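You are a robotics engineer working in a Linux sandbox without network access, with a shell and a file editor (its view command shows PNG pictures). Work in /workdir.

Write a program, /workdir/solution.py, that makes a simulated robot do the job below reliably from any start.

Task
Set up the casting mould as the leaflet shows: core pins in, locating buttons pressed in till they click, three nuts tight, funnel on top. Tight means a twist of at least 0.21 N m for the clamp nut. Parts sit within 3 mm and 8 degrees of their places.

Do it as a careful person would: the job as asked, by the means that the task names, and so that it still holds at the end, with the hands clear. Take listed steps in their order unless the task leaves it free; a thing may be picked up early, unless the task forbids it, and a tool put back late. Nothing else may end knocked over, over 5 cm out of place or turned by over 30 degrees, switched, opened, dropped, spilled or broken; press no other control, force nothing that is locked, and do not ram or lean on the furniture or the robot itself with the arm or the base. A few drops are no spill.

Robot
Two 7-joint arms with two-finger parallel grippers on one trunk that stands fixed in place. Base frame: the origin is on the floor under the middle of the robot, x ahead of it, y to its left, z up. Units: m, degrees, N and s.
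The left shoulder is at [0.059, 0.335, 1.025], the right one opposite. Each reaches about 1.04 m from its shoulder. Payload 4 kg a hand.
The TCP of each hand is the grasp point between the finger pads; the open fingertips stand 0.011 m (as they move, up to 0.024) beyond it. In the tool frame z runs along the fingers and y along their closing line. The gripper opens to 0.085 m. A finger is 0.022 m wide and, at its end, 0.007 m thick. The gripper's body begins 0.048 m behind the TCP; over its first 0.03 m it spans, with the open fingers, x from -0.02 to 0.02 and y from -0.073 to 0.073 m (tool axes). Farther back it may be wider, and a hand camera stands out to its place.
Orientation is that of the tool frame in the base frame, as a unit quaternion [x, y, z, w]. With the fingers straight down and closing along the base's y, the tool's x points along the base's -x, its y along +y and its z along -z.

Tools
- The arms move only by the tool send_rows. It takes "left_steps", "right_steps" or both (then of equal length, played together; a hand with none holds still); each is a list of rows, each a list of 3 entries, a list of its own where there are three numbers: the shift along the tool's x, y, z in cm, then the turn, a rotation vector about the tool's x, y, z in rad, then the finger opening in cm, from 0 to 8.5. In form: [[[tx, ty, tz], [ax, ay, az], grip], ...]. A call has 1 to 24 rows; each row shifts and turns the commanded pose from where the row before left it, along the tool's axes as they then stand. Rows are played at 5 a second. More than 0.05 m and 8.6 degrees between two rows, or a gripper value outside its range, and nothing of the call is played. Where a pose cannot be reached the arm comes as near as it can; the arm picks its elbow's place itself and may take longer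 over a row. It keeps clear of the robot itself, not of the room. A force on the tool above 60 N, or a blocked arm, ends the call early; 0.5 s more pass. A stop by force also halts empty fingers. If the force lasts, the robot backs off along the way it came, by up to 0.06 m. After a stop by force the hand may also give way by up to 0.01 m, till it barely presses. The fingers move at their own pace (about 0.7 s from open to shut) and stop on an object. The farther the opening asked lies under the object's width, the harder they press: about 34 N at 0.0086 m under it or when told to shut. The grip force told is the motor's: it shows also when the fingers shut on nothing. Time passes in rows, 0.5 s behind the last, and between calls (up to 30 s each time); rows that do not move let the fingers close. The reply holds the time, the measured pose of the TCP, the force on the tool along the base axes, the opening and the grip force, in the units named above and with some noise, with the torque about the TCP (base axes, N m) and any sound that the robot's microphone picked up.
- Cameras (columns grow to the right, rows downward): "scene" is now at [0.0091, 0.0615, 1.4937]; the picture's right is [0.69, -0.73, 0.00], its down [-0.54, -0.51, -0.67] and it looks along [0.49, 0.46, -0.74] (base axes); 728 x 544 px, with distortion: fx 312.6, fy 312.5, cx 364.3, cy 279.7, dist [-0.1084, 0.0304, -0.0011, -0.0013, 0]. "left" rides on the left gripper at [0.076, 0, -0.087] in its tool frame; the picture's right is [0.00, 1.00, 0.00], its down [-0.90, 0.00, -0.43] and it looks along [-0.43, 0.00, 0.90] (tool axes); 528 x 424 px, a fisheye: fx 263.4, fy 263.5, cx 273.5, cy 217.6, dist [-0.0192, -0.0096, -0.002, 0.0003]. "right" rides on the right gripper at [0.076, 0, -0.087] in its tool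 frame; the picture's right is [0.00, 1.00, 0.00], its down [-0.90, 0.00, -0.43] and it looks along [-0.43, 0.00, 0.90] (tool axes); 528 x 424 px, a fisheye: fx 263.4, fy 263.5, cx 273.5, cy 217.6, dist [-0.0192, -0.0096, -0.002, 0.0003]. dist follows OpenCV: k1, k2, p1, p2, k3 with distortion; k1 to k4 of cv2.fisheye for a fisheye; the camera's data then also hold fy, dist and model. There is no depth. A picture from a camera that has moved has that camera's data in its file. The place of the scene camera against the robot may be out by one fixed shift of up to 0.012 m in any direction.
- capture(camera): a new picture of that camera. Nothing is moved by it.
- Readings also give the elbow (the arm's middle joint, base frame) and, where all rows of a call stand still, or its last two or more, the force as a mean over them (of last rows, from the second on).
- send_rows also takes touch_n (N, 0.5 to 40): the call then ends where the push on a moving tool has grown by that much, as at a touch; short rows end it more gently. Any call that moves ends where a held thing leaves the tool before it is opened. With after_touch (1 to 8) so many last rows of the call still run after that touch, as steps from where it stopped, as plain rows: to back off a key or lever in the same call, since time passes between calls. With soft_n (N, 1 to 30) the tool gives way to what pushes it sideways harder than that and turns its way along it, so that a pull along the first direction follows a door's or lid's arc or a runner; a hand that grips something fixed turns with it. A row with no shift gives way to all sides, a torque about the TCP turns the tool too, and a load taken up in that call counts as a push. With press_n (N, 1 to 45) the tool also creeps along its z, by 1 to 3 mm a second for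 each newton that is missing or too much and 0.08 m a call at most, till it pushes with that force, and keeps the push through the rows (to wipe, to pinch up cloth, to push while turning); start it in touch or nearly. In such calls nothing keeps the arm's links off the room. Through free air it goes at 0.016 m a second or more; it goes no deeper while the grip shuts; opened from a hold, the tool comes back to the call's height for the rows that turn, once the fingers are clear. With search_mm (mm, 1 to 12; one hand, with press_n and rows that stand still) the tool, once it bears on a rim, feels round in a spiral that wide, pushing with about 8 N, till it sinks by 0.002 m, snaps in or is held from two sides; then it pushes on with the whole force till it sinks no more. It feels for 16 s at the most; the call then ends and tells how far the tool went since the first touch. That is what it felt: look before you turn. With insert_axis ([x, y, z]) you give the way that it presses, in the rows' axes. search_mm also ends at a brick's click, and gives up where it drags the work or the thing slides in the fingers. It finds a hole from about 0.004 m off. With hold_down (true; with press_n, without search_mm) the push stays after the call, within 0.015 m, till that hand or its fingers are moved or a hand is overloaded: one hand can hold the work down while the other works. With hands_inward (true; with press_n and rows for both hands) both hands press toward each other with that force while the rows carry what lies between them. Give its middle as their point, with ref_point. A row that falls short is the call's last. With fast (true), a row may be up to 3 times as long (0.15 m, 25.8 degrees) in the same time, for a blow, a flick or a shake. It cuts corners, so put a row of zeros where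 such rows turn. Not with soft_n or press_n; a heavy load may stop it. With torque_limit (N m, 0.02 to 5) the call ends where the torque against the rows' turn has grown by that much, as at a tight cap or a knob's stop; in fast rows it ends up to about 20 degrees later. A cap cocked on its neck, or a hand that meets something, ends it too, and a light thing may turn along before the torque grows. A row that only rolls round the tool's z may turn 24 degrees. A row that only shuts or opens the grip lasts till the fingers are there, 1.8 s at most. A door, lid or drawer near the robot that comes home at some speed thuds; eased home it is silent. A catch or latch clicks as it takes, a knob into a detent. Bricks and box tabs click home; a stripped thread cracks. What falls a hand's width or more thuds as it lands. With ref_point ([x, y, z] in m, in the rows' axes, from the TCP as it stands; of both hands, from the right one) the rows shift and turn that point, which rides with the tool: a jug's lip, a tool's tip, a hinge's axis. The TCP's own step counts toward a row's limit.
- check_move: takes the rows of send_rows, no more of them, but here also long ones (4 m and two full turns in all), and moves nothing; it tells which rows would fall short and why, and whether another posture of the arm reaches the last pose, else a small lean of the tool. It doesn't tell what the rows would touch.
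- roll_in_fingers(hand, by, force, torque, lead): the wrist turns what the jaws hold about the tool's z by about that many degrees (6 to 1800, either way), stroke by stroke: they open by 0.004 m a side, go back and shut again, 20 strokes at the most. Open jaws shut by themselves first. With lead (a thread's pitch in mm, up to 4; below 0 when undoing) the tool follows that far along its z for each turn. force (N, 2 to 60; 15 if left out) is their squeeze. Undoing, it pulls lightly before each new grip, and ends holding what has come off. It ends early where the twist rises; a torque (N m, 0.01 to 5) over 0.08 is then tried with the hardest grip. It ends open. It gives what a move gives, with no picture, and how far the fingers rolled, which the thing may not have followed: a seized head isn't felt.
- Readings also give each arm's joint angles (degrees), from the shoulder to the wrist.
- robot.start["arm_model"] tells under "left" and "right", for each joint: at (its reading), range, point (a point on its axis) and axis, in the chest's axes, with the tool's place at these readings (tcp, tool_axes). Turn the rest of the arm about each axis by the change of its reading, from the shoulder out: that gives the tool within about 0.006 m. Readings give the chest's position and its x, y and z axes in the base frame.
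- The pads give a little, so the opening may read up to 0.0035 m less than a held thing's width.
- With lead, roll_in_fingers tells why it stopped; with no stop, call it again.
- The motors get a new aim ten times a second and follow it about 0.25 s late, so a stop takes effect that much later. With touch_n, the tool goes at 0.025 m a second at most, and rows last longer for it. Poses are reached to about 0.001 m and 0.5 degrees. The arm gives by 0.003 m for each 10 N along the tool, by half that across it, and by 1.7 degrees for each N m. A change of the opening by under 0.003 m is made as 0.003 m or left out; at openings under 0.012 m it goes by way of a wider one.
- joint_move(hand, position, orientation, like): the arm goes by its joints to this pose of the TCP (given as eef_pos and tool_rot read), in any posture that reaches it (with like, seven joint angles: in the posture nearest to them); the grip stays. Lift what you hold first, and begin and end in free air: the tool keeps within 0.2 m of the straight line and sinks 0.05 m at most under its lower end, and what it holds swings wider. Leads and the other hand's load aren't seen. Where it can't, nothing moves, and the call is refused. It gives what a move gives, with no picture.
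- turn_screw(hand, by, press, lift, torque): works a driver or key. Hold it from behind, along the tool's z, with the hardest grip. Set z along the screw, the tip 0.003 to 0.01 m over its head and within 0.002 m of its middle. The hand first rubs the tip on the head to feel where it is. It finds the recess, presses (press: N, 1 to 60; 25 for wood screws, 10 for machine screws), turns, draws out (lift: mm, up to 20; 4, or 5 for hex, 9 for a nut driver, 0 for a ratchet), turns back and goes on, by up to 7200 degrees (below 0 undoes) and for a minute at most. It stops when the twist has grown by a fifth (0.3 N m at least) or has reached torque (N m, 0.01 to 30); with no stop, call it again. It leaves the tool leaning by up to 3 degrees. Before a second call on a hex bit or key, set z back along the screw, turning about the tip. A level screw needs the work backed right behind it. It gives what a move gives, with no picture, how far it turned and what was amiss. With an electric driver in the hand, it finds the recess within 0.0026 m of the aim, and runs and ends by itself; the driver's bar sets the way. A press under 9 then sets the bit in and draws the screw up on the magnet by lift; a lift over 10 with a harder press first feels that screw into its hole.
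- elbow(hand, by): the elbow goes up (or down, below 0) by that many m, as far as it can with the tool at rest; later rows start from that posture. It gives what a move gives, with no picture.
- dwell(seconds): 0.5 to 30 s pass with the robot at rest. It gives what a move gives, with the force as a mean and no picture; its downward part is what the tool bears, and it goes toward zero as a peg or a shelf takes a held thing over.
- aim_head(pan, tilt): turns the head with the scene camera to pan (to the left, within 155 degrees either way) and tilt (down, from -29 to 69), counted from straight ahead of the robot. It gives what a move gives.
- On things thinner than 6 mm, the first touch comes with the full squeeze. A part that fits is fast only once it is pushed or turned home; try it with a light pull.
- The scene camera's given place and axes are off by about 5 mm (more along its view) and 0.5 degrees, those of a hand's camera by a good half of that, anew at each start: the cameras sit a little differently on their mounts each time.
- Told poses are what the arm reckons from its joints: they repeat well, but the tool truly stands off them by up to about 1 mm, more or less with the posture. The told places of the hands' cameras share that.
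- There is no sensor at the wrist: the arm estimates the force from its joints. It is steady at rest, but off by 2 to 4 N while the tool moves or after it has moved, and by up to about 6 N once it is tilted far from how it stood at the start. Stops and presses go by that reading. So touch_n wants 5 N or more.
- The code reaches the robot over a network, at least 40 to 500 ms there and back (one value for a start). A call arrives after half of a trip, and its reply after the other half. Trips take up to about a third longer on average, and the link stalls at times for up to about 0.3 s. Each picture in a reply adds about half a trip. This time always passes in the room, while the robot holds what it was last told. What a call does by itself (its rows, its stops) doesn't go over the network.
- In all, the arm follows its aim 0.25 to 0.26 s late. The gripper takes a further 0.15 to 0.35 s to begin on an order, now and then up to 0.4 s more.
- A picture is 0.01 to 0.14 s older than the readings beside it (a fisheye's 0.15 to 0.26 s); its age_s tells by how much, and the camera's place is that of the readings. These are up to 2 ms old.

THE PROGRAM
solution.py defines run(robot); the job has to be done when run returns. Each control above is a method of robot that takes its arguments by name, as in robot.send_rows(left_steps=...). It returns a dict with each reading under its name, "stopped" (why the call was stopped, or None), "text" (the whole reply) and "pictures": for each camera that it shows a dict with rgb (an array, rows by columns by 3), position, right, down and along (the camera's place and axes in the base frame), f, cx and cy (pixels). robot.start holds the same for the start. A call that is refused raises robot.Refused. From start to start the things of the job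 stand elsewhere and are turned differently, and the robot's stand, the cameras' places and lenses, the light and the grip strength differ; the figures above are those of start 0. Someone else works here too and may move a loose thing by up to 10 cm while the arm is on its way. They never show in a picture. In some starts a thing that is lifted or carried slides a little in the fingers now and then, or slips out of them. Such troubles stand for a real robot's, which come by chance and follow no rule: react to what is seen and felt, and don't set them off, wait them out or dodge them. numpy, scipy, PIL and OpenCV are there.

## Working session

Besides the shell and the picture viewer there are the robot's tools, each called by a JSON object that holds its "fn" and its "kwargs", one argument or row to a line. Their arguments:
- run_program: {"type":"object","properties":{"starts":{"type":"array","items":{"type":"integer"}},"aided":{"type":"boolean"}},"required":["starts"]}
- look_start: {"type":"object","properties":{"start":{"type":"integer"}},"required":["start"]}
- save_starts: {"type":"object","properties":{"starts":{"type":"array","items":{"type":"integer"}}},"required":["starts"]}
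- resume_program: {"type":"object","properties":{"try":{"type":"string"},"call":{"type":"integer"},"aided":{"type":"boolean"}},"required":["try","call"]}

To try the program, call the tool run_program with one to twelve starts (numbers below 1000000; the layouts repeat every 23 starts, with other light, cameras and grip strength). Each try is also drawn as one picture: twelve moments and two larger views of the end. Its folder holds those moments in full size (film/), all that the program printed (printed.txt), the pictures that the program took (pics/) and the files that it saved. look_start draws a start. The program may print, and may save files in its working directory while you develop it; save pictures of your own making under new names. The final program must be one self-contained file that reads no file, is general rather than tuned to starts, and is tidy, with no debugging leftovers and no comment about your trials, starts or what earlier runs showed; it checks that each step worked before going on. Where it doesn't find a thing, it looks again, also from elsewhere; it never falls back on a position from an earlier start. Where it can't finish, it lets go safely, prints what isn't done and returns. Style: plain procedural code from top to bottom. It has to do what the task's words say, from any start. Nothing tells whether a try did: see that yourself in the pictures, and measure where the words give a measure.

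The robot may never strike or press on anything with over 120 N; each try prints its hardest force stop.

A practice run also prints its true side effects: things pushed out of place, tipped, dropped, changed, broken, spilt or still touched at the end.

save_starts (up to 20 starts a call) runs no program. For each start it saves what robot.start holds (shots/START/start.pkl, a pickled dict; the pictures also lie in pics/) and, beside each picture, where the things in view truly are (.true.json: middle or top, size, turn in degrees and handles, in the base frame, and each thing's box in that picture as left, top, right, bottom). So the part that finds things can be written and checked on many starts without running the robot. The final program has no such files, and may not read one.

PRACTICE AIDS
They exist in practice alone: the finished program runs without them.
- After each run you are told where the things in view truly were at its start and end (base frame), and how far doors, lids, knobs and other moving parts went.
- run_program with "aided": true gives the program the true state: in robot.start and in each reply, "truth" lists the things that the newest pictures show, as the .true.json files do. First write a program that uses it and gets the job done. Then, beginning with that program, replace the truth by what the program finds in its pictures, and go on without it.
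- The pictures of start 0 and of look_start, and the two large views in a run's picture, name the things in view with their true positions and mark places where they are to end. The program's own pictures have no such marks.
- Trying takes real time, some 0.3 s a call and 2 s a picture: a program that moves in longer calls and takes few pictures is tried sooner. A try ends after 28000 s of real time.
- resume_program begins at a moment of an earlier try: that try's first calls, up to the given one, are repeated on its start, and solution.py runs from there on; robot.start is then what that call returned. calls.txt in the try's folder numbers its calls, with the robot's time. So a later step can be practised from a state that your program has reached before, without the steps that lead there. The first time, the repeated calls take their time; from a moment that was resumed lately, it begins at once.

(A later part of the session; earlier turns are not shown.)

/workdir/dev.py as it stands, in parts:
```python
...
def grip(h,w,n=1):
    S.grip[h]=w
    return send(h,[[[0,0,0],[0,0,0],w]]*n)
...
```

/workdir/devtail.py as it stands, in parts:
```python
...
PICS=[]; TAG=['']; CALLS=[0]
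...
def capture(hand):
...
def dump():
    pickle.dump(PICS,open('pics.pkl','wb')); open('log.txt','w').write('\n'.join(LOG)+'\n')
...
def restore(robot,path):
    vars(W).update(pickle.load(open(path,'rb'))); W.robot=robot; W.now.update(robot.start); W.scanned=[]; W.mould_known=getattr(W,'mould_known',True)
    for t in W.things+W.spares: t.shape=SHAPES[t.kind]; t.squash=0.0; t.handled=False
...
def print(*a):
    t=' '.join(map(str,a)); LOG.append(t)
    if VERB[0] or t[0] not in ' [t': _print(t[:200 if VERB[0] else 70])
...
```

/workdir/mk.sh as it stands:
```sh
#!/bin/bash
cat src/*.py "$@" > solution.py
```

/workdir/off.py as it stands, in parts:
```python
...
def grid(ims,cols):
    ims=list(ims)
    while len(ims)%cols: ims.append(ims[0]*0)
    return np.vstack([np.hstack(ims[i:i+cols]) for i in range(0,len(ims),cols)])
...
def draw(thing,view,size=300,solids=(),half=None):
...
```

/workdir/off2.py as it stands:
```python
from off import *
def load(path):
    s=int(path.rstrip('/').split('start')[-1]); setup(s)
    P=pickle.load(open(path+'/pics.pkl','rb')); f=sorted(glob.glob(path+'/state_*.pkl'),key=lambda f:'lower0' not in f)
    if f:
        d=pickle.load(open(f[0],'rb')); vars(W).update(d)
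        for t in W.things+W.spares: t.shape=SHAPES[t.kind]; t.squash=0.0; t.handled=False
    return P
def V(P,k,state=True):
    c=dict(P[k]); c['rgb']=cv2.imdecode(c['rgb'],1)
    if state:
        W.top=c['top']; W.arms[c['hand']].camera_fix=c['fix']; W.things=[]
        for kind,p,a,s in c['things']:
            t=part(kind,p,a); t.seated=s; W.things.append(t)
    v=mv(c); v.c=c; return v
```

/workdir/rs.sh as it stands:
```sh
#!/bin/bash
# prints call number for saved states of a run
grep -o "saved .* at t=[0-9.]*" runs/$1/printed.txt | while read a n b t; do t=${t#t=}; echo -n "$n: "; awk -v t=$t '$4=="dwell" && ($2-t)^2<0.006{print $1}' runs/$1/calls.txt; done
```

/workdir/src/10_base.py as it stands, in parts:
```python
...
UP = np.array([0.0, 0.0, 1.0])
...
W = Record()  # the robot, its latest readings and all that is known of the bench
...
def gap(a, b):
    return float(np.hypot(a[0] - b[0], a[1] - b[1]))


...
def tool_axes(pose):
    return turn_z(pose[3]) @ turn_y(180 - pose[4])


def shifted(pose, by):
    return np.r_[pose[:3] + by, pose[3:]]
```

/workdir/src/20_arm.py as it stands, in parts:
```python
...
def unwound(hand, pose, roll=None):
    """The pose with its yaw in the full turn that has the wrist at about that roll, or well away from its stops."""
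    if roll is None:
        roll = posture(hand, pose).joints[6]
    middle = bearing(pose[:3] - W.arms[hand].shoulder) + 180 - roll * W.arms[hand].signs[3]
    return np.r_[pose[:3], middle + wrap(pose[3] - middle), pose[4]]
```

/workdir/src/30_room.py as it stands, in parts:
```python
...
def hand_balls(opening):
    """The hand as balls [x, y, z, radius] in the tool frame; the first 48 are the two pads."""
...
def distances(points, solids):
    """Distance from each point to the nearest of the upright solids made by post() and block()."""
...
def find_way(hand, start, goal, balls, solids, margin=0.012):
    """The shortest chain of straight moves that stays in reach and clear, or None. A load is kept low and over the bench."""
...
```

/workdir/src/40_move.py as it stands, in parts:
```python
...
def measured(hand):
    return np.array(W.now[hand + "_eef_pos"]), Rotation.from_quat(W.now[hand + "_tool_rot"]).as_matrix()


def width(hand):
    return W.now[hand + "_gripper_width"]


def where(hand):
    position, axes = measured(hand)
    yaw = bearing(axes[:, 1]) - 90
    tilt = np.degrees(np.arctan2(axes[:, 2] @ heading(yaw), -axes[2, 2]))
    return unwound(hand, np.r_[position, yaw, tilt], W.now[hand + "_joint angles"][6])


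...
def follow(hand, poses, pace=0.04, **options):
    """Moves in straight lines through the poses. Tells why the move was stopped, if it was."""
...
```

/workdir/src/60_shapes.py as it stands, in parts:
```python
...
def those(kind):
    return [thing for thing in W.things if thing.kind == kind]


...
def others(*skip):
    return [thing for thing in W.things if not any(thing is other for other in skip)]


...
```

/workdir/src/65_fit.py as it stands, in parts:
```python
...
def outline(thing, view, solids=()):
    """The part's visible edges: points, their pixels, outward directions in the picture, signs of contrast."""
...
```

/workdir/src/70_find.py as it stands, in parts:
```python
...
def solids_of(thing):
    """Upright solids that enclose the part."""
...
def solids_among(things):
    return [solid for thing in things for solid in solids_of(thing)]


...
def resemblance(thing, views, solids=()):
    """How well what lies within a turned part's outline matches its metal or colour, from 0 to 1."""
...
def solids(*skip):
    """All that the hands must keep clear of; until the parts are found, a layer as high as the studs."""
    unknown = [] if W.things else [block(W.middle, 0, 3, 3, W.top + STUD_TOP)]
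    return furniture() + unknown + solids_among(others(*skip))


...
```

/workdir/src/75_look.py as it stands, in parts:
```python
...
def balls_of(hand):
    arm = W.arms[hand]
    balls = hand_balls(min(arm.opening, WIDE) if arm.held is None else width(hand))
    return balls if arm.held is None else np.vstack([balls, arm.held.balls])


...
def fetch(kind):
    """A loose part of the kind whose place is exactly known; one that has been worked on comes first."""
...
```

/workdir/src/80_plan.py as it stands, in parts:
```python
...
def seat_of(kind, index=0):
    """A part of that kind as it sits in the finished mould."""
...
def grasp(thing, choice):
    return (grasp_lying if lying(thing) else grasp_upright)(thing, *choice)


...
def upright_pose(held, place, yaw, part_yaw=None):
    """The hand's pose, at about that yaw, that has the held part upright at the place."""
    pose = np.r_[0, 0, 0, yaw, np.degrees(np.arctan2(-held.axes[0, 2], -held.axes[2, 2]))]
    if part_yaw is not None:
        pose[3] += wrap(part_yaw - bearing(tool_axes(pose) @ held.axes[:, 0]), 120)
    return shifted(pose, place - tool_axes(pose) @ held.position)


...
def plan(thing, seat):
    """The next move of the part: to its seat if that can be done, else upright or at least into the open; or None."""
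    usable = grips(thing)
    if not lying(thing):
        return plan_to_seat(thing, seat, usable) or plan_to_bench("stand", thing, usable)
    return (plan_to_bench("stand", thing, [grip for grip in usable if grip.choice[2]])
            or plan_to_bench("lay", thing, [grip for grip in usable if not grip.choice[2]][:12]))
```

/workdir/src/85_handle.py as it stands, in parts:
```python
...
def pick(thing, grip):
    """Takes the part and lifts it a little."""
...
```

{"fn": "run_program", "kwargs": {
  "starts": [54,60,51,46,57,55,61,64],
  "aided": true
}}

```text
start 54: the program ran to its end; ended at 1966 s after 843 calls; force stops 0; side effects: none; picture: runs/039_start54/film.png
truly, at the start (base frame, m): mould table middle [0.6, -0.167, 0.907], turned -135.0 degrees; lower mould half middle [0.668, 0.053, 0.878], turned -115.0 degrees; core pin middle [0.47, -0.021, 0.882], turned 87.0 degrees; core pin middle [0.499, 0.034, 0.882], turned -9.0 degrees; core pin middle [0.703, -0.26, 0.882], turned -106.0 degrees; upper mould half middle [0.801, -0.065, 0.878], turned -150.0 degrees; clamp plate middle [0.765, 0.184, 0.874], turned -140.0 degrees; pouring funnel middle [0.658, -0.305, 0.893], turned 35.0 degrees; locating button middle [0.748, 0.197, 0.876], turned 128.0 degrees; locating button middle [0.466, -0.138, 0.877], turned -44.0 degrees; locating button middle [0.4, -0.066, 0.877], turned -29.0 degrees; clamp nut middle [0.415, -0.115, 0.877], turned 91.0 degrees; clamp nut middle [0.737, -0.193, 0.877], turned 113.0 degrees; clamp nut middle [0.753, -0.352, 0.877], turned -111.0 degrees
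truly, at the end (base frame, m): mould table middle [0.6, -0.167, 0.907], turned -135.0 degrees; lower mould half middle [0.6, -0.167, 0.892], turned 105.0 degrees; core pin middle [0.59, -0.203, 0.903], turned -60.0 degrees; core pin middle [0.574, -0.142, 0.903], turned -83.0 degrees; core pin middle [0.635, -0.158, 0.903], turned 121.0 degrees; upper mould half middle [0.6, -0.167, 0.908], turned 105.0 degrees; clamp plate middle [0.61, -0.177, 0.92], turned -135.0 degrees; pouring funnel middle [0.601, -0.167, 0.933], turned -56.0 degrees; locating button middle [0.628, -0.195, 0.903], turned -36.0 degrees; clamp nut middle [0.538, -0.184, 0.931], turned 61.0 degrees; clamp nut middle [0.645, -0.212, 0.931], turned 53.0 degrees; clamp nut middle [0.616, -0.105, 0.931], turned -103.0 degrees; fan setting middle [0.305, -0.517, 0.807], turned -135.0 degrees
truly, parts that move: top drawer slides from 0 (shut) to 445 (open) mm: 0 at the start, 0 to 0 on the way, 0 at the end; second drawer slides from 0 (shut) to 445 (open) mm: 0 at the start, 0 to 0 on the way, 0 at the end
plate 1: the plate does not go down the studs
The mould is set up.

start 60: the program ran to its end; ended at 1372 s after 707 calls; force stops 0; side effects: mould lock2 on the floor; picture: runs/039_start60/film.png
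truly, at the start (base frame, m): mould table middle [0.619, -0.138, 0.907], turned -135.0 degrees; lower mould half middle [0.668, 0.053, 0.878], turned -115.0 degrees; core pin middle [0.579, -0.268, 0.882], turned -47.0 degrees; core pin middle [0.47, -0.177, 0.882], turned 58.0 degrees; core pin middle [0.515, -0.194, 0.882], turned 147.0 degrees; upper mould half middle [0.801, -0.066, 0.878], turned -150.0 degrees; clamp plate middle [0.764, 0.203, 0.874], turned -134.0 degrees; pouring funnel middle [0.623, -0.298, 0.893], turned -136.0 degrees; locating button middle [0.749, 0.175, 0.879], turned -76.0 degrees; locating button middle [0.435, -0.123, 0.877], turned 63.0 degrees; locating button middle [0.545, -0.217, 0.877], turned -76.0 degrees; clamp nut middle [0.677, -0.243, 0.877], turned 103.0 degrees; clamp nut middle [0.721, -0.324, 0.877], turned 3.0 degrees; clamp nut middle [0.754, -0.376, 0.877], turned 172.0 degrees
truly, at the end (base frame, m): mould table middle [0.619, -0.138, 0.907], turned -135.0 degrees; lower mould half middle [0.619, -0.137, 0.892], turned 105.0 degrees; core pin middle [0.653, -0.128, 0.903], turned -122.0 degrees; core pin middle [0.593, -0.112, 0.903], turned -17.0 degrees; core pin middle [0.609, -0.172, 0.903], turned -7.0 degrees; upper mould half middle [0.801, -0.066, 0.878], turned -150.0 degrees; clamp plate middle [0.764, 0.203, 0.874], turned -134.0 degrees; pouring funnel middle [0.623, -0.298, 0.893], turned -136.0 degrees; locating button middle [0.647, -0.165, 0.903], turned -88.0 degrees; locating button middle [0.629, -0.1, 0.903], turned -91.0 degrees; clamp nut middle [0.677, -0.243, 0.877], turned 103.0 degrees; clamp nut middle [0.721, -0.324, 0.877], turned 3.0 degrees; clamp nut middle [0.754, -0.376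, 0.877], turned 172.0 degrees; leaflet middle [0.955, -0.177, 1.003], turned -135.0 degrees; top drawer middle [0.723, -0.045, 0.738], slid to 0.0 (shut 0.0, open 0.445); fan setting middle [0.305, -0.517, 0.807], turned -135.0 degrees
truly, parts that move: top drawer slides from 0 (shut) to 445 (open) mm: 0 at the start, 0 to 0 on the way, 0 at the end; second drawer slides from 0 (shut) to 445 (open) mm: 0 at the start, 0 to 0 on the way, 0 at the end
pin 1: the pin is no longer where it was
button 3: the button slipped out of the fingers
button 3: no loose button was where it had been seen
button 3: no loose button was where it had been seen
button 3: no loose button was where it had been seen

start 51: the program ran to its end; ended at 2051 s after 827 calls; force stops 0; side effects: none; picture: runs/039_start51/film.png
truly, at the start (base frame, m): mould table middle [0.619, -0.138, 0.907], turned -135.0 degrees; lower mould half middle [0.668, 0.053, 0.878], turned -115.0 degrees; core pin middle [0.424, -0.093, 0.882], turned -6.0 degrees; core pin middle [0.502, 0.01, 0.882], turned -127.0 degrees; core pin middle [0.443, -0.144, 0.882], turned 121.0 degrees; upper mould half middle [0.801, -0.065, 0.878], turned -150.0 degrees; clamp plate middle [0.782, 0.2, 0.874], turned -140.0 degrees; pouring funnel middle [0.664, -0.303, 0.893], turned 127.0 degrees; locating button middle [0.565, -0.059, 0.877], turned 65.0 degrees; locating button middle [0.493, -0.163, 0.877], turned 11.0 degrees; locating button middle [0.4, -0.124, 0.877], turned -61.0 degrees; clamp nut middle [0.57, -0.254, 0.877], turned -167.0 degrees; clamp nut middle [0.739, -0.353, 0.877], turned -170.0 degrees; clamp nut middle [0.695, -0.389, 0.877], turned 22.0 degrees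; fan setting middle [0.305, -0.517, 0.807], turned -135.0 degrees
truly, at the end (base frame, m): mould table middle [0.619, -0.138, 0.907], turned -135.0 degrees; lower mould half middle [0.619, -0.139, 0.892], turned 105.0 degrees; core pin middle [0.609, -0.173, 0.903], turned -94.0 degrees; core pin middle [0.594, -0.113, 0.903], turned -39.0 degrees; core pin middle [0.654, -0.129, 0.903], turned 46.0 degrees; upper mould half middle [0.618, -0.138, 0.908], turned 105.0 degrees; clamp plate middle [0.623, -0.124, 0.92], turned -15.0 degrees; pouring funnel middle [0.62, -0.138, 0.933], turned -147.0 degrees; locating button middle [0.646, -0.166, 0.903], turned -16.0 degrees; locating button middle [0.581, -0.149, 0.903], turned 44.0 degrees; locating button middle [0.629, -0.101, 0.903], turned 4.0 degrees; clamp nut middle [0.664, -0.183, 0.931], turned -122.0 degrees; clamp nut middle [0.635, -0.076, 0.931], turned 173.0 degrees; clamp nut middle [0.557, -0.154, 0.931], turned 112.0 degrees; fan setting middle [0.305, -0.517, 0.807], turned -135.0 degrees
truly, parts that move: top drawer slides from 0 (shut) to 445 (open) mm: 0 at the start, 0 to 0 on the way, 0 at the end; second drawer slides from 0 (shut) to 445 (open) mm: 0 at the start, 0 to 0 on the way, 0 at the end
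lower 1: the lower slipped out of the fingers
The mould is set up.

start 46: the program ran to its end; ended at 861 s after 455 calls; force stops 0; side effects: none; picture: runs/039_start46/film.png
truly, at the start (base frame, m): mould table middle [0.535, 0.39, 0.907], turned -90.0 degrees; lower mould half middle [0.435, 0.56, 0.878], turned -70.0 degrees; core pin middle [0.491, 0.682, 0.882], turned 27.0 degrees; core pin middle [0.343, 0.394, 0.882], turned 158.0 degrees; core pin middle [0.567, 0.273, 0.882], turned -144.0 degrees; upper mould half middle [0.613, 0.57, 0.878], turned -105.0 degrees; clamp plate middle [0.402, 0.736, 0.874], turned -86.0 degrees; pouring funnel middle [0.687, 0.324, 0.893], turned -88.0 degrees; locating button middle [0.442, 0.337, 0.877], turned -152.0 degrees; locating button middle [0.356, 0.28, 0.877], turned -23.0 degrees; locating button middle [0.626, 0.235, 0.877], turned 142.0 degrees; clamp nut middle [0.774, 0.33, 0.877], turned -98.0 degrees; clamp nut middle [0.762, 0.266, 0.877], turned -150.0 degrees; clamp nut middle [0.475, 0.272, 0.877], turned -137.0 degrees; fan setting middle [0.581, -0.1, 0.807], turned -90.0 degrees
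truly, at the end (base frame, m): mould table middle [0.535, 0.39, 0.907], turned -90.0 degrees; lower mould half middle [0.534, 0.39, 0.892], turned -90.0 degrees; core pin middle [0.499, 0.39, 0.903], turned 87.0 degrees; core pin middle [0.552, 0.358, 0.903], turned 24.0 degrees; core pin middle [0.552, 0.421, 0.903], turned -114.0 degrees; upper mould half middle [0.613, 0.57, 0.878], turned -105.0 degrees; clamp plate middle [0.402, 0.736, 0.874], turned -86.0 degrees; pouring funnel middle [0.687, 0.324, 0.893], turned -88.0 degrees; locating button middle [0.573, 0.39, 0.903], turned 135.0 degrees; locating button middle [0.515, 0.423, 0.903], turned 105.0 degrees; locating button middle [0.655, 0.323, 0.877], turned -170.0 degrees; clamp nut middle [0.774, 0.33, 0.877], turned -98.0 degrees; clamp nut middle [0.762, 0.266, 0.877], turned -150.0 degrees; clamp nut middle [0.475, 0.272, 0.877], turned -137.0 degrees; top drawer middle [0.543, 0.53, 0.738], slid to 0.0 (shut 0.0, open 0.445); leaflet middle [0.801, 0.6, 1.003], turned -90.0 degrees
truly, parts that move: top drawer slides from 0 (shut) to 445 (open) mm: 0 at the start, 0 to 0 on the way, 0 at the end; second drawer slides from 0 (shut) to 445 (open) mm: 0 at the start, 0 to 0 on the way, 0 at the end
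button 3: the button is no longer where it was
button 3: the button is no longer where it was
button 3: the button is no longer where it was
button 3: the button is no longer where it was
button 3: the button is no longer where it was

start 57: the program ran to its end; ended at 1849 s after 786 calls; force stops 0; side effects: none; picture: runs/039_start57/film.png
truly, at the start (base frame, m): mould table middle [0.595, -0.132, 0.907], turned -140.0 degrees; lower mould half middle [0.668, 0.053, 0.878], turned -115.0 degrees; core pin middle [0.441, -0.151, 0.882], turned -96.0 degrees; core pin middle [0.588, -0.302, 0.882], turned -105.0 degrees; core pin middle [0.733, -0.209, 0.882], turned 124.0 degrees; upper mould half middle [0.801, -0.065, 0.878], turned -150.0 degrees; clamp plate middle [0.859, 0.136, 0.874], turned -129.0 degrees; pouring funnel middle [0.739, -0.413, 0.893], turned 121.0 degrees; locating button middle [0.412, -0.075, 0.877], turned 40.0 degrees; locating button middle [0.418, -0.122, 0.877], turned -138.0 degrees; locating button middle [0.518, 0.025, 0.877], turned 141.0 degrees; clamp nut middle [0.788, -0.354, 0.877], turned -133.0 degrees; clamp nut middle [0.635, -0.322, 0.877], turned 172.0 degrees; clamp nut middle [0.688, -0.243, 0.877], turned -160.0 degrees; fan setting middle [0.305, -0.517, 0.807], turned -135.0 degrees
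truly, at the end (base frame, m): mould table middle [0.595, -0.132, 0.907], turned -140.0 degrees; lower mould half middle [0.595, -0.132, 0.892], turned 100.0 degrees; core pin middle [0.583, -0.166, 0.903], turned -96.0 degrees; core pin middle [0.572, -0.104, 0.903], turned 165.0 degrees; core pin middle [0.631, -0.125, 0.903], turned 55.0 degrees; upper mould half middle [0.595, -0.131, 0.908], turned -140.0 degrees; clamp plate middle [0.605, -0.142, 0.92], turned -140.0 degrees; pouring funnel middle [0.596, -0.132, 0.933], turned -179.0 degrees; locating button middle [0.557, -0.139, 0.903], turned 46.0 degrees; locating button middle [0.621, -0.161, 0.903], turned -34.0 degrees; locating button middle [0.608, -0.095, 0.903], turned -87.0 degrees; clamp nut middle [0.532, -0.142, 0.931], turned -17.0 degrees; clamp nut middle [0.617, -0.071, 0.931], turned -173.0 degrees; clamp nut middle [0.636, -0.181, 0.931], turned 177.0 degrees; fan setting middle [0.305, -0.517, 0.807], turned -135.0 degrees
truly, parts that move: top drawer slides from 0 (shut) to 445 (open) mm: 0 at the start, 0 to 0 on the way, 0 at the end; second drawer slides from 0 (shut) to 445 (open) mm: 0 at the start, 0 to 0 on the way, 0 at the end
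The mould is set up.

start 55: the program ran to its end; ended at 1900 s after 814 calls; force stops 0; side effects: none; picture: runs/039_start55/film.png
truly, at the start (base frame, m): mould table middle [0.599, -0.121, 0.907], turned -134.0 degrees; lower mould half middle [0.668, 0.053, 0.878], turned -115.0 degrees; core pin middle [0.435, -0.112, 0.882], turned -11.0 degrees; core pin middle [0.49, -0.001, 0.882], turned 38.0 degrees; core pin middle [0.396, -0.078, 0.882], turned 83.0 degrees; upper mould half middle [0.801, -0.066, 0.878], turned -150.0 degrees; clamp plate middle [0.787, 0.21, 0.874], turned 36.0 degrees; pouring funnel middle [0.641, -0.261, 0.893], turned -135.0 degrees; locating button middle [0.679, -0.223, 0.877], turned 141.0 degrees; locating button middle [0.428, -0.054, 0.877], turned 86.0 degrees; locating button middle [0.487, -0.172, 0.877], turned -127.0 degrees; clamp nut middle [0.723, -0.308, 0.877], turned -26.0 degrees; clamp nut middle [0.75, -0.389, 0.877], turned -34.0 degrees; clamp nut middle [0.663, -0.342, 0.877], turned 92.0 degrees
truly, at the end (base frame, m): mould table middle [0.599, -0.121, 0.907], turned -134.0 degrees; lower mould half middle [0.599, -0.121, 0.892], turned 106.0 degrees; core pin middle [0.633, -0.11, 0.903], turned -161.0 degrees; core pin middle [0.573, -0.096, 0.903], turned 126.0 degrees; upper mould half middle [0.599, -0.121, 0.908], turned -134.0 degrees; clamp plate middle [0.586, -0.124, 0.92], turned 106.0 degrees; pouring funnel middle [0.599, -0.12, 0.933], turned -105.0 degrees; clamp nut middle [0.645, -0.165, 0.931], turned -170.0 degrees; clamp nut middle [0.614, -0.059, 0.931], turned -13.0 degrees; clamp nut middle [0.537, -0.138, 0.931], turned -166.0 degrees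; fan setting middle [0.305, -0.517, 0.807], turned -135.0 degrees
truly, parts that move: top drawer slides from 0 (shut) to 445 (open) mm: 0 at the start, 0 to 0 on the way, 0 at the end; second drawer slides from 0 (shut) to 445 (open) mm: 0 at the start, 0 to 0 on the way, 0 at the end
The mould is set up.

start 61: the program ran to its end; ended at 2419 s after 1051 calls; force stops 0; side effects: none; picture: runs/039_start61/film.png
truly, at the start (base frame, m): mould table middle [0.604, -0.136, 0.907], turned -133.0 degrees; lower mould half middle [0.668, 0.053, 0.878], turned -115.0 degrees; core pin middle [0.693, -0.244, 0.882], turned -20.0 degrees; core pin middle [0.401, -0.099, 0.882], turned 70.0 degrees; core pin middle [0.511, -0.196, 0.882], turned 138.0 degrees; upper mould half middle [0.801, -0.066, 0.878], turned -150.0 degrees; clamp plate middle [0.832, 0.185, 0.874], turned 3.0 degrees; pouring funnel middle [0.635, -0.293, 0.893], turned -136.0 degrees; locating button middle [0.493, -0.032, 0.888], turned -3.0 degrees; locating button middle [0.504, 0.017, 0.877], turned -75.0 degrees; locating button middle [0.741, -0.198, 0.877], turned -165.0 degrees; clamp nut middle [0.756, -0.376, 0.877], turned -23.0 degrees; clamp nut middle [0.736, -0.436, 0.877], turned -133.0 degrees; clamp nut middle [0.695, -0.351, 0.877], turned -140.0 degrees; fan setting middle [0.305, -0.517, 0.807], turned -135.0 degrees
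truly, at the end (base frame, m): mould table middle [0.579, -0.143, 0.907], turned -142.0 degrees; lower mould half middle [0.579, -0.143, 0.892], turned 98.0 degrees; core pin middle [0.615, -0.138, 0.903], turned -142.0 degrees; core pin middle [0.557, -0.114, 0.903], turned 55.0 degrees; core pin middle [0.565, -0.176, 0.903], turned -118.0 degrees; upper mould half middle [0.58, -0.143, 0.908], turned -143.0 degrees; clamp plate middle [0.566, -0.145, 0.92], turned 98.0 degrees; pouring funnel middle [0.58, -0.142, 0.933], turned 133.0 degrees; locating button middle [0.603, -0.174, 0.903], turned -121.0 degrees; locating button middle [0.594, -0.107, 0.903], turned -65.0 degrees; locating button middle [0.541, -0.148, 0.903], turned -26.0 degrees; clamp nut middle [0.516, -0.152, 0.931], turned 105.0 degrees; clamp nut middle [0.604, -0.084, 0.931], turned -28.0 degrees; clamp nut middle [0.618, -0.194, 0.931], turned -177.0 degrees; fan setting middle [0.305, -0.517, 0.807], turned -135.0 degrees
truly, parts that move: top drawer slides from 0 (shut) to 445 (open) mm: 0 at the start, 0 to 0 on the way, 0 at the end; second drawer slides from 0 (shut) to 445 (open) mm: 0 at the start, 0 to 0 on the way, 0 at the end
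pin 1: the mould is not where it was
button 3: the button does not go in
The mould is set up.

start 64: the program ran to its end; ended at 1786 s after 729 calls; force stops 0; side effects: none; picture: runs/039_start64/film.png
truly, at the start (base frame, m): mould table middle [0.619, -0.138, 0.907], turned -135.0 degrees; lower mould half middle [0.668, 0.053, 0.878], turned -115.0 degrees; core pin middle [0.524, -0.001, 0.888], turned -135.0 degrees; core pin middle [0.48, -0.128, 0.882], turned -135.0 degrees; core pin middle [0.72, -0.188, 0.882], turned 18.0 degrees; upper mould half middle [0.801, -0.066, 0.878], turned -150.0 degrees; clamp plate middle [0.905, 0.111, 0.874], turned 18.0 degrees; pouring funnel middle [0.541, -0.257, 0.893], turned -83.0 degrees; locating button middle [0.428, -0.14, 0.877], turned 101.0 degrees; locating button middle [0.478, -0.183, 0.877], turned 174.0 degrees; locating button middle [0.397, -0.106, 0.877], turned -23.0 degrees; clamp nut middle [0.686, -0.232, 0.877], turned -28.0 degrees; clamp nut middle [0.723, -0.307, 0.877], turned 87.0 degrees; clamp nut middle [0.731, -0.405, 0.877], turned 42.0 degrees
truly, at the end (base frame, m): mould table middle [0.619, -0.138, 0.907], turned -135.0 degrees; lower mould half middle [0.619, -0.138, 0.892], turned 105.0 degrees; core pin middle [0.609, -0.172, 0.903], turned -75.0 degrees; core pin middle [0.593, -0.112, 0.903], turned 30.0 degrees; core pin middle [0.653, -0.128, 0.903], turned -41.0 degrees; upper mould half middle [0.619, -0.138, 0.908], turned -135.0 degrees; clamp plate middle [0.605, -0.141, 0.92], turned 105.0 degrees; pouring funnel middle [0.618, -0.138, 0.933], turned 7.0 degrees; locating button middle [0.647, -0.165, 0.903], turned 80.0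 degrees; locating button middle [0.581, -0.148, 0.903], turned -41.0 degrees; clamp nut middle [0.664, -0.183, 0.931], turned -56.0 degrees; clamp nut middle [0.557, -0.155, 0.931], turned 14.0 degrees; clamp nut middle [0.635, -0.076, 0.931], turned 67.0 degrees; fan setting middle [0.305, -0.517, 0.807], turned -135.0 degrees
truly, parts that move: top drawer slides from 0 (shut) to 445 (open) mm: 0 at the start, 0 to 0 on the way, 0 at the end; second drawer slides from 0 (shut) to 445 (open) mm: 0 at the start, 0 to 0 on the way, 0 at the end
The mould is set up.
```

```bash
cd /workdir && cat lg.sh; ./lg.sh 039_start60 "saved button2" "no loose" | cut -c1-220 | head -30; echo; ./lg.sh 039_start46 "saved button2" | cut -c1-220 | head -30; echo; grep -h "felt" runs/039*/log.txt | awk '{printf "%s ", $3}'
```

```text
#!/bin/bash
f=runs/$1/log.txt; [ -f $f ] || f=runs/$1/printed.txt
sed '/^Traceback/,$d' $f | grep -v "roll None" | sed 's/array//; s/turn \[/t[/; s/true-m/T/; s/  */ /g; s/\[ /[/g; s/ \]/]/g; s/-0\. /0 /g; s/-0\.\]/0]/g; s/0\. /0 /g; s/ t\[0 0 0\.*\]//; s/\.0,/,/g; s/; the commanded.*//; s/send_rows //; s/ sq-*0.0 / /; s/ tilt 0//; s/the force on the tool changed by as much as was asked/touch/; s/ \[\]$//; s/the twist at the wrist rose to the torque asked for.*/tight/' | cut -c1-140 | sed -n "/${2:-.}/,/${3:-zzz}/p"
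[saved button2 at t=906.30]
 p72 plan button 0.47 [544.6 -216.9 876.3] L-77 ('stand', 'left', [0, 24, 1, 0.0], 80, '1.4') T [0.4 -0.1 0.7] yaw -76.0 tilt 90 t=914
 p73 hover button 0.47 [0 0 0.] T [0.4 -0.1 0.7] yaw -76.0 tilt 90 
 p73 felt 0.4
 p73 hand button 0.47 [0.9 0.2 0] T [-0.5 -0.3 0.7] yaw -76.0 tilt 90 w12.8
 p73 way l 543 -205 918 y282 t24 > 516 -175 988 y282 t24 > 587 53 1031 y80 t-66 > 587 53 911 y80 t-66 t=947.8
 ! 501 None stopped in row 6 (left hand): the held thing left the tool
button 3: the button slipped out of the fingers
 ! 502 thud, thud None
 p76 elbow q3 -10 [-0.4 -0.1 -0.2] t=983.2
 p81 elbow q3 -15 [-0.5 0.2 -0.2] t=1031.6
 p86 elbow q3 32 [-0.3 0.6 -0.1] t=1064.0
 p87 elbow q3 33 [-0.4 0.5 -1.1] t=1070.8
 p89 elbow q3 -20 [-1.1 0.2 0.8] t=1090.9
button 3: no loose button was where it had been seen

[saved button2 at t=726.40]
 p58 plan button 0.52 [624.7 234.7 876.7] L137 ('lay', 'left', [0, 0, 0, 0.0], 220, '0.1') T [1.3 0.3 0.3] yaw 142.0 tilt 90 t=739
 p59 hover button 0.52 [0 0 0.] T [30.3 88.3 0.3] yaw -170.0 tilt 90 
button 3: the button is no longer where it was
 p65 plan button 0.53 [655.7 323.9 876.7] L102 ('lay', 'left', [75, 0, 0, 0.006], 60, '2.5') T [-0.7 -0.9 0.3] yaw -170.0 tilt 90 t=777
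 p66 hover button 0.53 [0 0 0.] T [-0.7 -0.9 0.3] yaw -170.0 tilt 90 
button 3: the button is no longer where it was
 p68 plan button 0.60 [655.4 323.6 876.7] L98 ('lay', 'left', [90, 0, 0, 0.006], 80, '2.7') T [-0.4 -0.6 0.3] yaw -170.0 tilt 90 t=805
 p69 hover button 0.60 [0 0 0.] T [-0.4 -0.6 0.3] yaw -170.0 tilt 90 
button 3: the button is no longer where it was
 p71 plan button 0.60 [655.3 323.2 876.7] L98 ('lay', 'left', [90, 0, 0, 0.006], 80, '2.6') T [-0.3 -0.2 0.3] yaw -170.0 tilt 90 t=827
 p72 hover button 0.60 [0 0 0.] T [-0.3 -0.2 0.3] yaw -170.0 tilt 90 
button 3: the button is no longer where it was
 p74 plan button 0.52 [655.3 323.4 876.7] L98 ('lay', 'left', [90, 0, 0, 0.006], 80, '2.7') T [-0.3 -0.4 0.3] yaw -170.0 tilt 90 t=850
 p75 hover button 0.52 [0 0 0.] T [-0.3 -0.4 0.3] yaw -170.0 tilt 90 
button 3: the button is no longer where it was

-0.1 -1.6 -1.4 -1.2 -0.5 -1.7 -0.9 -0.3 0.8 0.2 -1.2 0.4 0.1 -1.3 -1.3 -1.3 -1.1 -1.2 
```

```bash
cd /workdir && cat > t_a.py <<'E'
from off2 import *
ims=[]
P=load('runs/039_start46')
for k in (66,69,72,75):
    v=V(P,k); t=min(those('button'),key=lambda t:gap(t.position,(.655,.323))); hid=solids_among(others(t))
    print(k,len(outline(t,v,hid).points),len(outline(t,v).points),resemblance(t,[v],hid),resemblance(t,[v]))
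    ims.append(draw(t,v,300,hid,half=70))
P=load('runs/039_start60')
for k in (72,73):
    v=V(P,k); t=min(those('button'),key=lambda t:gap(t.position,(.545,-.217))); ims.append(draw(t,v,300,half=70))
for k,c in enumerate(P):
    if k<30 and 'pick' in c['tag'] and not c['held']:
        v=V(P,k); T=[t for t in those('pin') if gap(t.position,c['pose'])<0.02]
        for t in T: 
            hid=solids_among(others(t)); print(k,resemblance(t,[v],hid),t.score); ims.append(draw(t,v,300,hid,half=70))
cv2.imwrite('v/a.png',grid(ims,4))
E
python t_a.py; ./lg.sh 039_start60 "saved pin0" "saved pin1" | head -8; grep -h -A3 "'stand'" runs/039*/log.txt | grep -v hover | cut -c1-100 | sed 's/\[.*\] L/ L/' | grep -v "^--" | awk '{printf "%s %s %s %s %s %s %s %s | ", $2,$3,$5,$7,$8,$9,$10,$11; if($2=="hand") print ""}' | grep button
```

```text
66 0 65 0.0 0.0
69 0 65 0.0 0.0
72 0 65 0.0 0.0
75 0 65 0.0 0.0
29 0.0 0.0
[saved pin0 at t=315.40]
 p28 plan pin 0.70 [514.9 -193.8 881.8] ('seat', 'right', [165, 0, 0, 0.0], 75, '0.1') T [0.1 -0.2 0.2] yaw 147.0 t=327
 p29 hover pin 0.70 [0 0 0.] T [-44.9 16.8 0.2] yaw 58.0 
pin 1: the pin is no longer where it was
 p31 plan pin 0.74 [579. -268.3 881.8] ('seat', 'right', [150, 0, 0, 0.0], 75, '0.1') T [0 0.3 0.2] yaw -47.0 t=342
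 p32 hover pin 0.74 [0 0 0.] T [0 0.3 0.2] yaw -47.0 
 p32 hand pin 0.74 [-0.1 -0.1 0.] T [0.1 0.4 0.2] yaw -47.0 w12.3
 p32 way r 580 -268 925 y150 t0 > 615 -142 979 y75 t0 > 652 -129 949 y75 t-0 t=358.8
plan button L-164 'left', [0.0, 30.0, 1.0, 0.0], | hand button [-0.2 0. ] turn [0. 0. | 
way l 509 y197 t30 > 452 620 | plan button L-101 'left', [0.0, 30.0, 1.0, 0.0], | elbow q3 [-0.4 -0.5] t=625.1    | felt -1.2       | plan button L39 'left', [0.0, 24.0, 1.0, 0.0], | hand button [ -0.2 0. ] turn [0. | 
way l 13 y39 t24 > 580 33 | plan button L-61 'right', [0.0, 30.0, 1.0, 0.0], | hand button [ 0. -0. ] turn [0. | 
way r -112 y299 t30 > 551 5 | plan button L11 'left', [180.0, -60.0, 1.0, 0.0], | hand button [-0.1 0. ] turn [0. 0. | 
way l 201 y190 t-10 > 668 92 | plan button L59 'left', [0.0, 24.0, 1.0, 0.0], | felt -0.3       | hand button [-0. -0.] turn [0. 0. 0.] | 
plan button L-29 'left', [0.0, 24.0, 1.0, 0.0], | elbow q3 [0.6 0.5] t=734.9    | hand button [-1.1 0. ] turn [0. 0. | 
plan button L-44 'right', [180.0, -60.0, 1.0, 0.0], | hand button [ 0.1 -0. ] turn [0. | 
way r -126 y137 t-60 > 541 -80 | plan button L138 'right', [0.0, 24.0, 1.0, 0.0], | hand button [ 0.3 -0. ] turn [0. | 
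way r -257 y138 t23 > 524 -229 | plan button L-38 'right', [0.0, 24.0, 1.0, 0.0], | hand button [0.1 0. ] turn [0. 0. | 
way r -120 y323 t24 > 522 -278 | plan button L-40 'right', [0.0, 24.0, 1.0, 0.0], | hand button [-0. 0. ] turn [0. 0. | 
way r -249 y320 t24 > 509 -229 | plan button L-140 'left', [0.0, 24.0, 1.0, 0.0], | hand button [ -0.4 -0. ] turn [0. | 
way l -116 y220 t24 > 603 36 | plan button L140 'right', [0.0, 24.0, 1.0, 0.0], | hand button [-0.2 -0. ] turn [0. 0. | 
way r -264 y140 t24 > 565 -275 | plan button L40 'left', [180.0, -60.0, 1.0, 0.0], | hand button [-0.2 0. ] turn [0. 0. | 
way r -263 y111 t24 > 563 -381 | plan button L80 'right', [0.0, 24.0, 1.0, 0.0], | elbow q3 [0.3 1.9] t=673.5    | hand button [ -0. -0. ] turn [0. | 
plan button L62 'left', [0.0, 24.0, 1.0, 0.0], | hand button [ -0. -0. ] turn [0. | 
way l -133 y62 t24 > 586 52 | plan button L-77 'left', [0.0, 24.0, 1.0, 0.0], | felt 0.4       | hand button [ 0.2 -0. ] turn [0. | 
plan button L100 'left', [0.0, 24.0, 1.0, 0.0], | felt -1.3       | hand button [-0.2 -0. ] turn [0. 0. | 
plan button L78 'left', [0.0, 24.0, 1.0, 0.0], | felt -1.3       | hand button [-0.2 -0. ] turn [0. 0. | 
plan button L-21 'left', [0.0, 24.0, 1.0, 0.0], | felt -1.3       | hand button [0.1 0. ] turn [0. 0. | 
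way l 143 y213 t-30 > 668 99 | plan button L100 'right', [0.0, 24.0, 1.0, 0.0], | felt -1.2       | hand button [-0. 0.] turn [0. 0. 0.] | 
plan button L-23 'right', [0.0, 24.0, 1.0, 0.0], | hand button [0.1 0. ] turn [0. 0. | 
way r -101 y337 t24 > 621 -290 | plan button L174 'right', [0.0, 24.0, 1.0, 0.0], | hand button [-0. 0. ] turn [0. 0. | 
```

View /workdir/v/a.png

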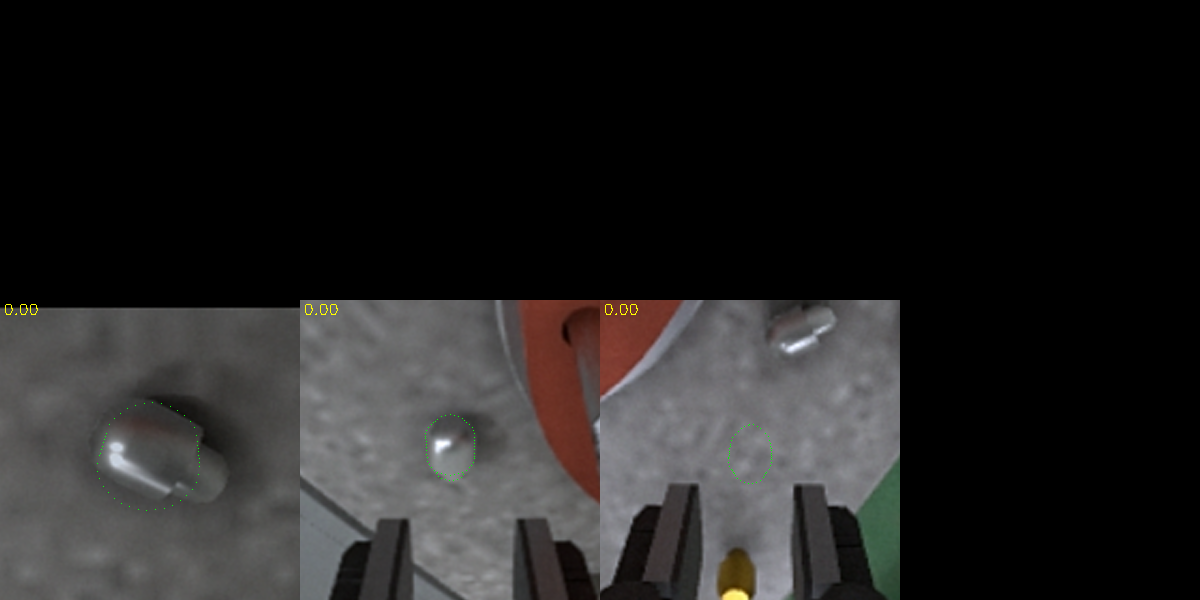

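```bash
cd /workdir && ./rs.sh 039_start60; sed -n 492,503p runs/039_start60/calls.txt; cat > e21.py <<'E'

def run(robot):
    restore(robot,'/workdir/runs/039_start60/state_button2.pkl'); VERB[0]=1
    t=fetch('button'); m=plan(t,seat_of('button',2)); hand=m.grip.hand
    def rep():
        capture(hand); p,a=measured(hand)
        T=[x for x in PICS[-1]['truth'] if x['name']=='locating button']
        x=min(T,key=lambda x:np.linalg.norm(x['centre']-p))
        print('W',where(hand)*[1e3,1e3,1e3,1,1],'in tool',(x['centre']-p)@a*1000,'yaw',x['yaw'],'tilt',x['tilt'],'w%.1f F%.1f'%(width(hand)*1000,W.now[hand+'_grip_force']),'t=%.1f'%W.now['time'])
    try:
        pick(t,m.grip); rep()
        goal=unwound(hand,shifted(upright_pose(W.arms[hand].held,m.place,m.yaw),0.02*UP)); here=where(hand)
        way=find_way(hand,here,goal,balls_of(hand),solids())
        for a,b in zip([here]+way,way):
            for p in np.linspace(a,b,int(abs(a[3]-b[3])/35)+2)[1:]:
                follow(hand,[p]); rep()
    except Trouble as e: print(e)
    finally: dump()
E
./mk.sh devtail.py e21.py
```

```text
492 938.7 s send_rows
493 940.0 s send_rows
494 941.3 s send_rows
495 942.6 s send_rows
496 943.9 s send_rows
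497 945.1 s send_rows
498 946.4 s send_rows
499 947.8 s send_rows
500 949.9 s send_rows
501 952.9 s send_rows
502 954.8 s send_rows
503 956.1 s send_rows
```

```bash
cd /workdir && cat rs.sh; grep "saved" runs/039_start60/log.txt; grep " 906.3 s" runs/039_start60/calls.txt
```

```text
#!/bin/bash
# prints call number for saved states of a run
grep -o "saved .* at t=[0-9.]*" runs/$1/printed.txt | while read a n b t; do t=${t#t=}; echo -n "$n: "; awk -v t=$t '$4=="dwell" && ($2-t)^2<0.006{print $1}' runs/$1/calls.txt; done
[saved lower0 at t=216.30]
[saved pin0 at t=315.40]
[saved pin1 at t=379.00]
[saved pin2 at t=433.80]
[saved button0 at t=566.70]
[saved button1 at t=767.40]
[saved button2 at t=906.30]
478 906.3 s dwell
```

```bash
cd /workdir && sed -i 's#runs/$1/printed.txt#runs/$1/log.txt#' rs.sh && ./rs.sh 039_start60
```

```text
lower0: 86
pin0: 142
pin1: 185
pin2: 223
button0: 302
button1: 405
button2: 478
```

{"fn": "resume_program", "kwargs": {
  "try": "039_start60",
  "call": 478,
  "aided": true
}}

```text
start 60: the program ran to its end; ended at 947 s after 21 calls; force stops 0; side effects: mould lower is still touched; picture: runs/040_start60/film.png
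truly, at the start (base frame, m): mould table middle [0.619, -0.138, 0.907], turned -135.0 degrees; lower mould half middle [0.668, 0.053, 0.878], turned -115.0 degrees; core pin middle [0.579, -0.268, 0.882], turned -47.0 degrees; core pin middle [0.47, -0.177, 0.882], turned 58.0 degrees; core pin middle [0.515, -0.194, 0.882], turned 147.0 degrees; upper mould half middle [0.801, -0.066, 0.878], turned -150.0 degrees; clamp plate middle [0.764, 0.203, 0.874], turned -134.0 degrees; pouring funnel middle [0.623, -0.298, 0.893], turned -136.0 degrees; locating button middle [0.749, 0.175, 0.879], turned -76.0 degrees; locating button middle [0.435, -0.123, 0.877], turned 63.0 degrees; locating button middle [0.545, -0.217, 0.877], turned -76.0 degrees; clamp nut middle [0.677, -0.243, 0.877], turned 103.0 degrees; clamp nut middle [0.721, -0.324, 0.877], turned 3.0 degrees; clamp nut middle [0.754, -0.376, 0.877], turned 172.0 degrees
truly, at the end (base frame, m): mould table middle [0.619, -0.138, 0.907], turned -135.0 degrees; lower mould half middle [0.619, -0.138, 0.892], turned 105.0 degrees; core pin middle [0.653, -0.128, 0.903], turned -122.0 degrees; core pin middle [0.593, -0.113, 0.903], turned -17.0 degrees; core pin middle [0.609, -0.172, 0.903], turned -6.0 degrees; upper mould half middle [0.801, -0.066, 0.878], turned -150.0 degrees; clamp plate middle [0.764, 0.203, 0.874], turned -134.0 degrees; pouring funnel middle [0.623, -0.298, 0.893], turned -136.0 degrees; locating button middle [0.647, -0.165, 0.903], turned -88.0 degrees; locating button middle [0.629, -0.1, 0.903], turned -91.0 degrees; locating button middle [0.55, -0.218, 0.877], turned 12.0 degrees; clamp nut middle [0.677, -0.243, 0.877], turned 103.0 degrees; clamp nut middle [0.721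, -0.324, 0.877], turned 3.0 degrees; clamp nut middle [0.754, -0.376, 0.877], turned 172.0 degrees; top drawer middle [0.723, -0.045, 0.738], slid to 0.0 (shut 0.0, open 0.445); second drawer middle [0.723, -0.045, 0.592], slid to 0.0 (shut 0.0, open 0.445)
truly, parts that move: top drawer slides from 0 (shut) to 445 (open) mm: 0 at the start, 0 to 0 on the way, 0 at the end; second drawer slides from 0 (shut) to 445 (open) mm: 0 at the start, 0 to 0 on the way, 0 at the end
  p-1 way r 557 -60 925 y150 t20 > 478 -176 915 y150 t30 t=906.3
  p0 way r 478 -176 916 y150 t30 > 491 -270 915 y225 t30 t=909.5
  p1 way r 490 -270 916 y225 t30 > 336 -561 1225 y10 t0 t=914.1
  p1 way l 336 561 1225 y350 t-0 > 515 -176 962 y286 t24 > 541 -206 932 y286 t24 t=924.7
  p2 hover button 0.47 [0. 0. 0.] turn [0. 0. 0.] true-m [0.3 0.1 0.7] yaw -76.0 tilt 90 
  p2 hand button 0.47 [4.4 1.3 0. ] turn [0. 0. 0.] true-m [-4.1 -1.2  0.7] yaw -76.0 tilt 90 sq-0.0 w0.0
the fingers did not get the button
```

```bash
cd /workdir && python - <<'E'
import cv2
a=cv2.imread('runs/040_start60/film.png'); cv2.imwrite('v/a.png',a[600:])
E
cat > t_a.py <<'E'
from off2 import *
P=load('runs/039_start60'); W.chance=np.random.default_rng(0)
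v=V(P,73); t=min(those('button'),key=lambda t:gap(t.position,(.545,-.217)))
pose,w=grasp(t,(0,24,1,0)); print(pose)
for op in (0.023,0.013):
  for dz in (0,-0.004):
    b=hand_balls(op); pts=b[:,:3]@tool_axes(pose).T+pose[:3]+dz*UP
    for o in others(t):
        d=distances(pts,solids_of(o))-b[:,3]
        if d.min()<0.01: print(op,dz,o.kind,d.min()*1000,b[d.argmin()]*1000)
E
python t_a.py; sed -n 486,500p runs/040_start60/calls.txt
```

```text
[  0.54  -0.21   0.9  -77.39  24.  ]
0.023 0 table 1.3268529315483661 [ 3.   20.   13.01  5.  ]
0.023 0 lower 2.2079120449452256 [ 3.   20.   -4.99  5.  ]
0.023 -0.004 table -0.6355590606265393 [  0.  20. -70.  20.]
0.023 -0.004 lower 1.3621665243600516 [  3.    20.   -10.99   5.  ]
0.013 0 table 2.3627143836485454 [  0.  20. -70.  20.]
0.013 0 lower 6.473484113181025 [ 3.   15.   -4.71  5.  ]
0.013 -0.004 table -0.6355590606265393 [  0.  20. -70.  20.]
0.013 -0.004 lower 4.762851103505384 [  6.5   14.5  -19.71   7.  ]
486 921.7 s send_rows
487 924.7 s send_rows
488 930.1 s send_rows
489 931.6 s send_rows
490 932.8 s dwell
491 932.9 s capture
492 937.2 s send_rows
493 938.5 s send_rows
494 939.7 s send_rows
495 941.0 s send_rows
496 942.3 s send_rows
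497 943.5 s send_rows
498 945.0 s send_rows
499 946.8 s send_rows
```

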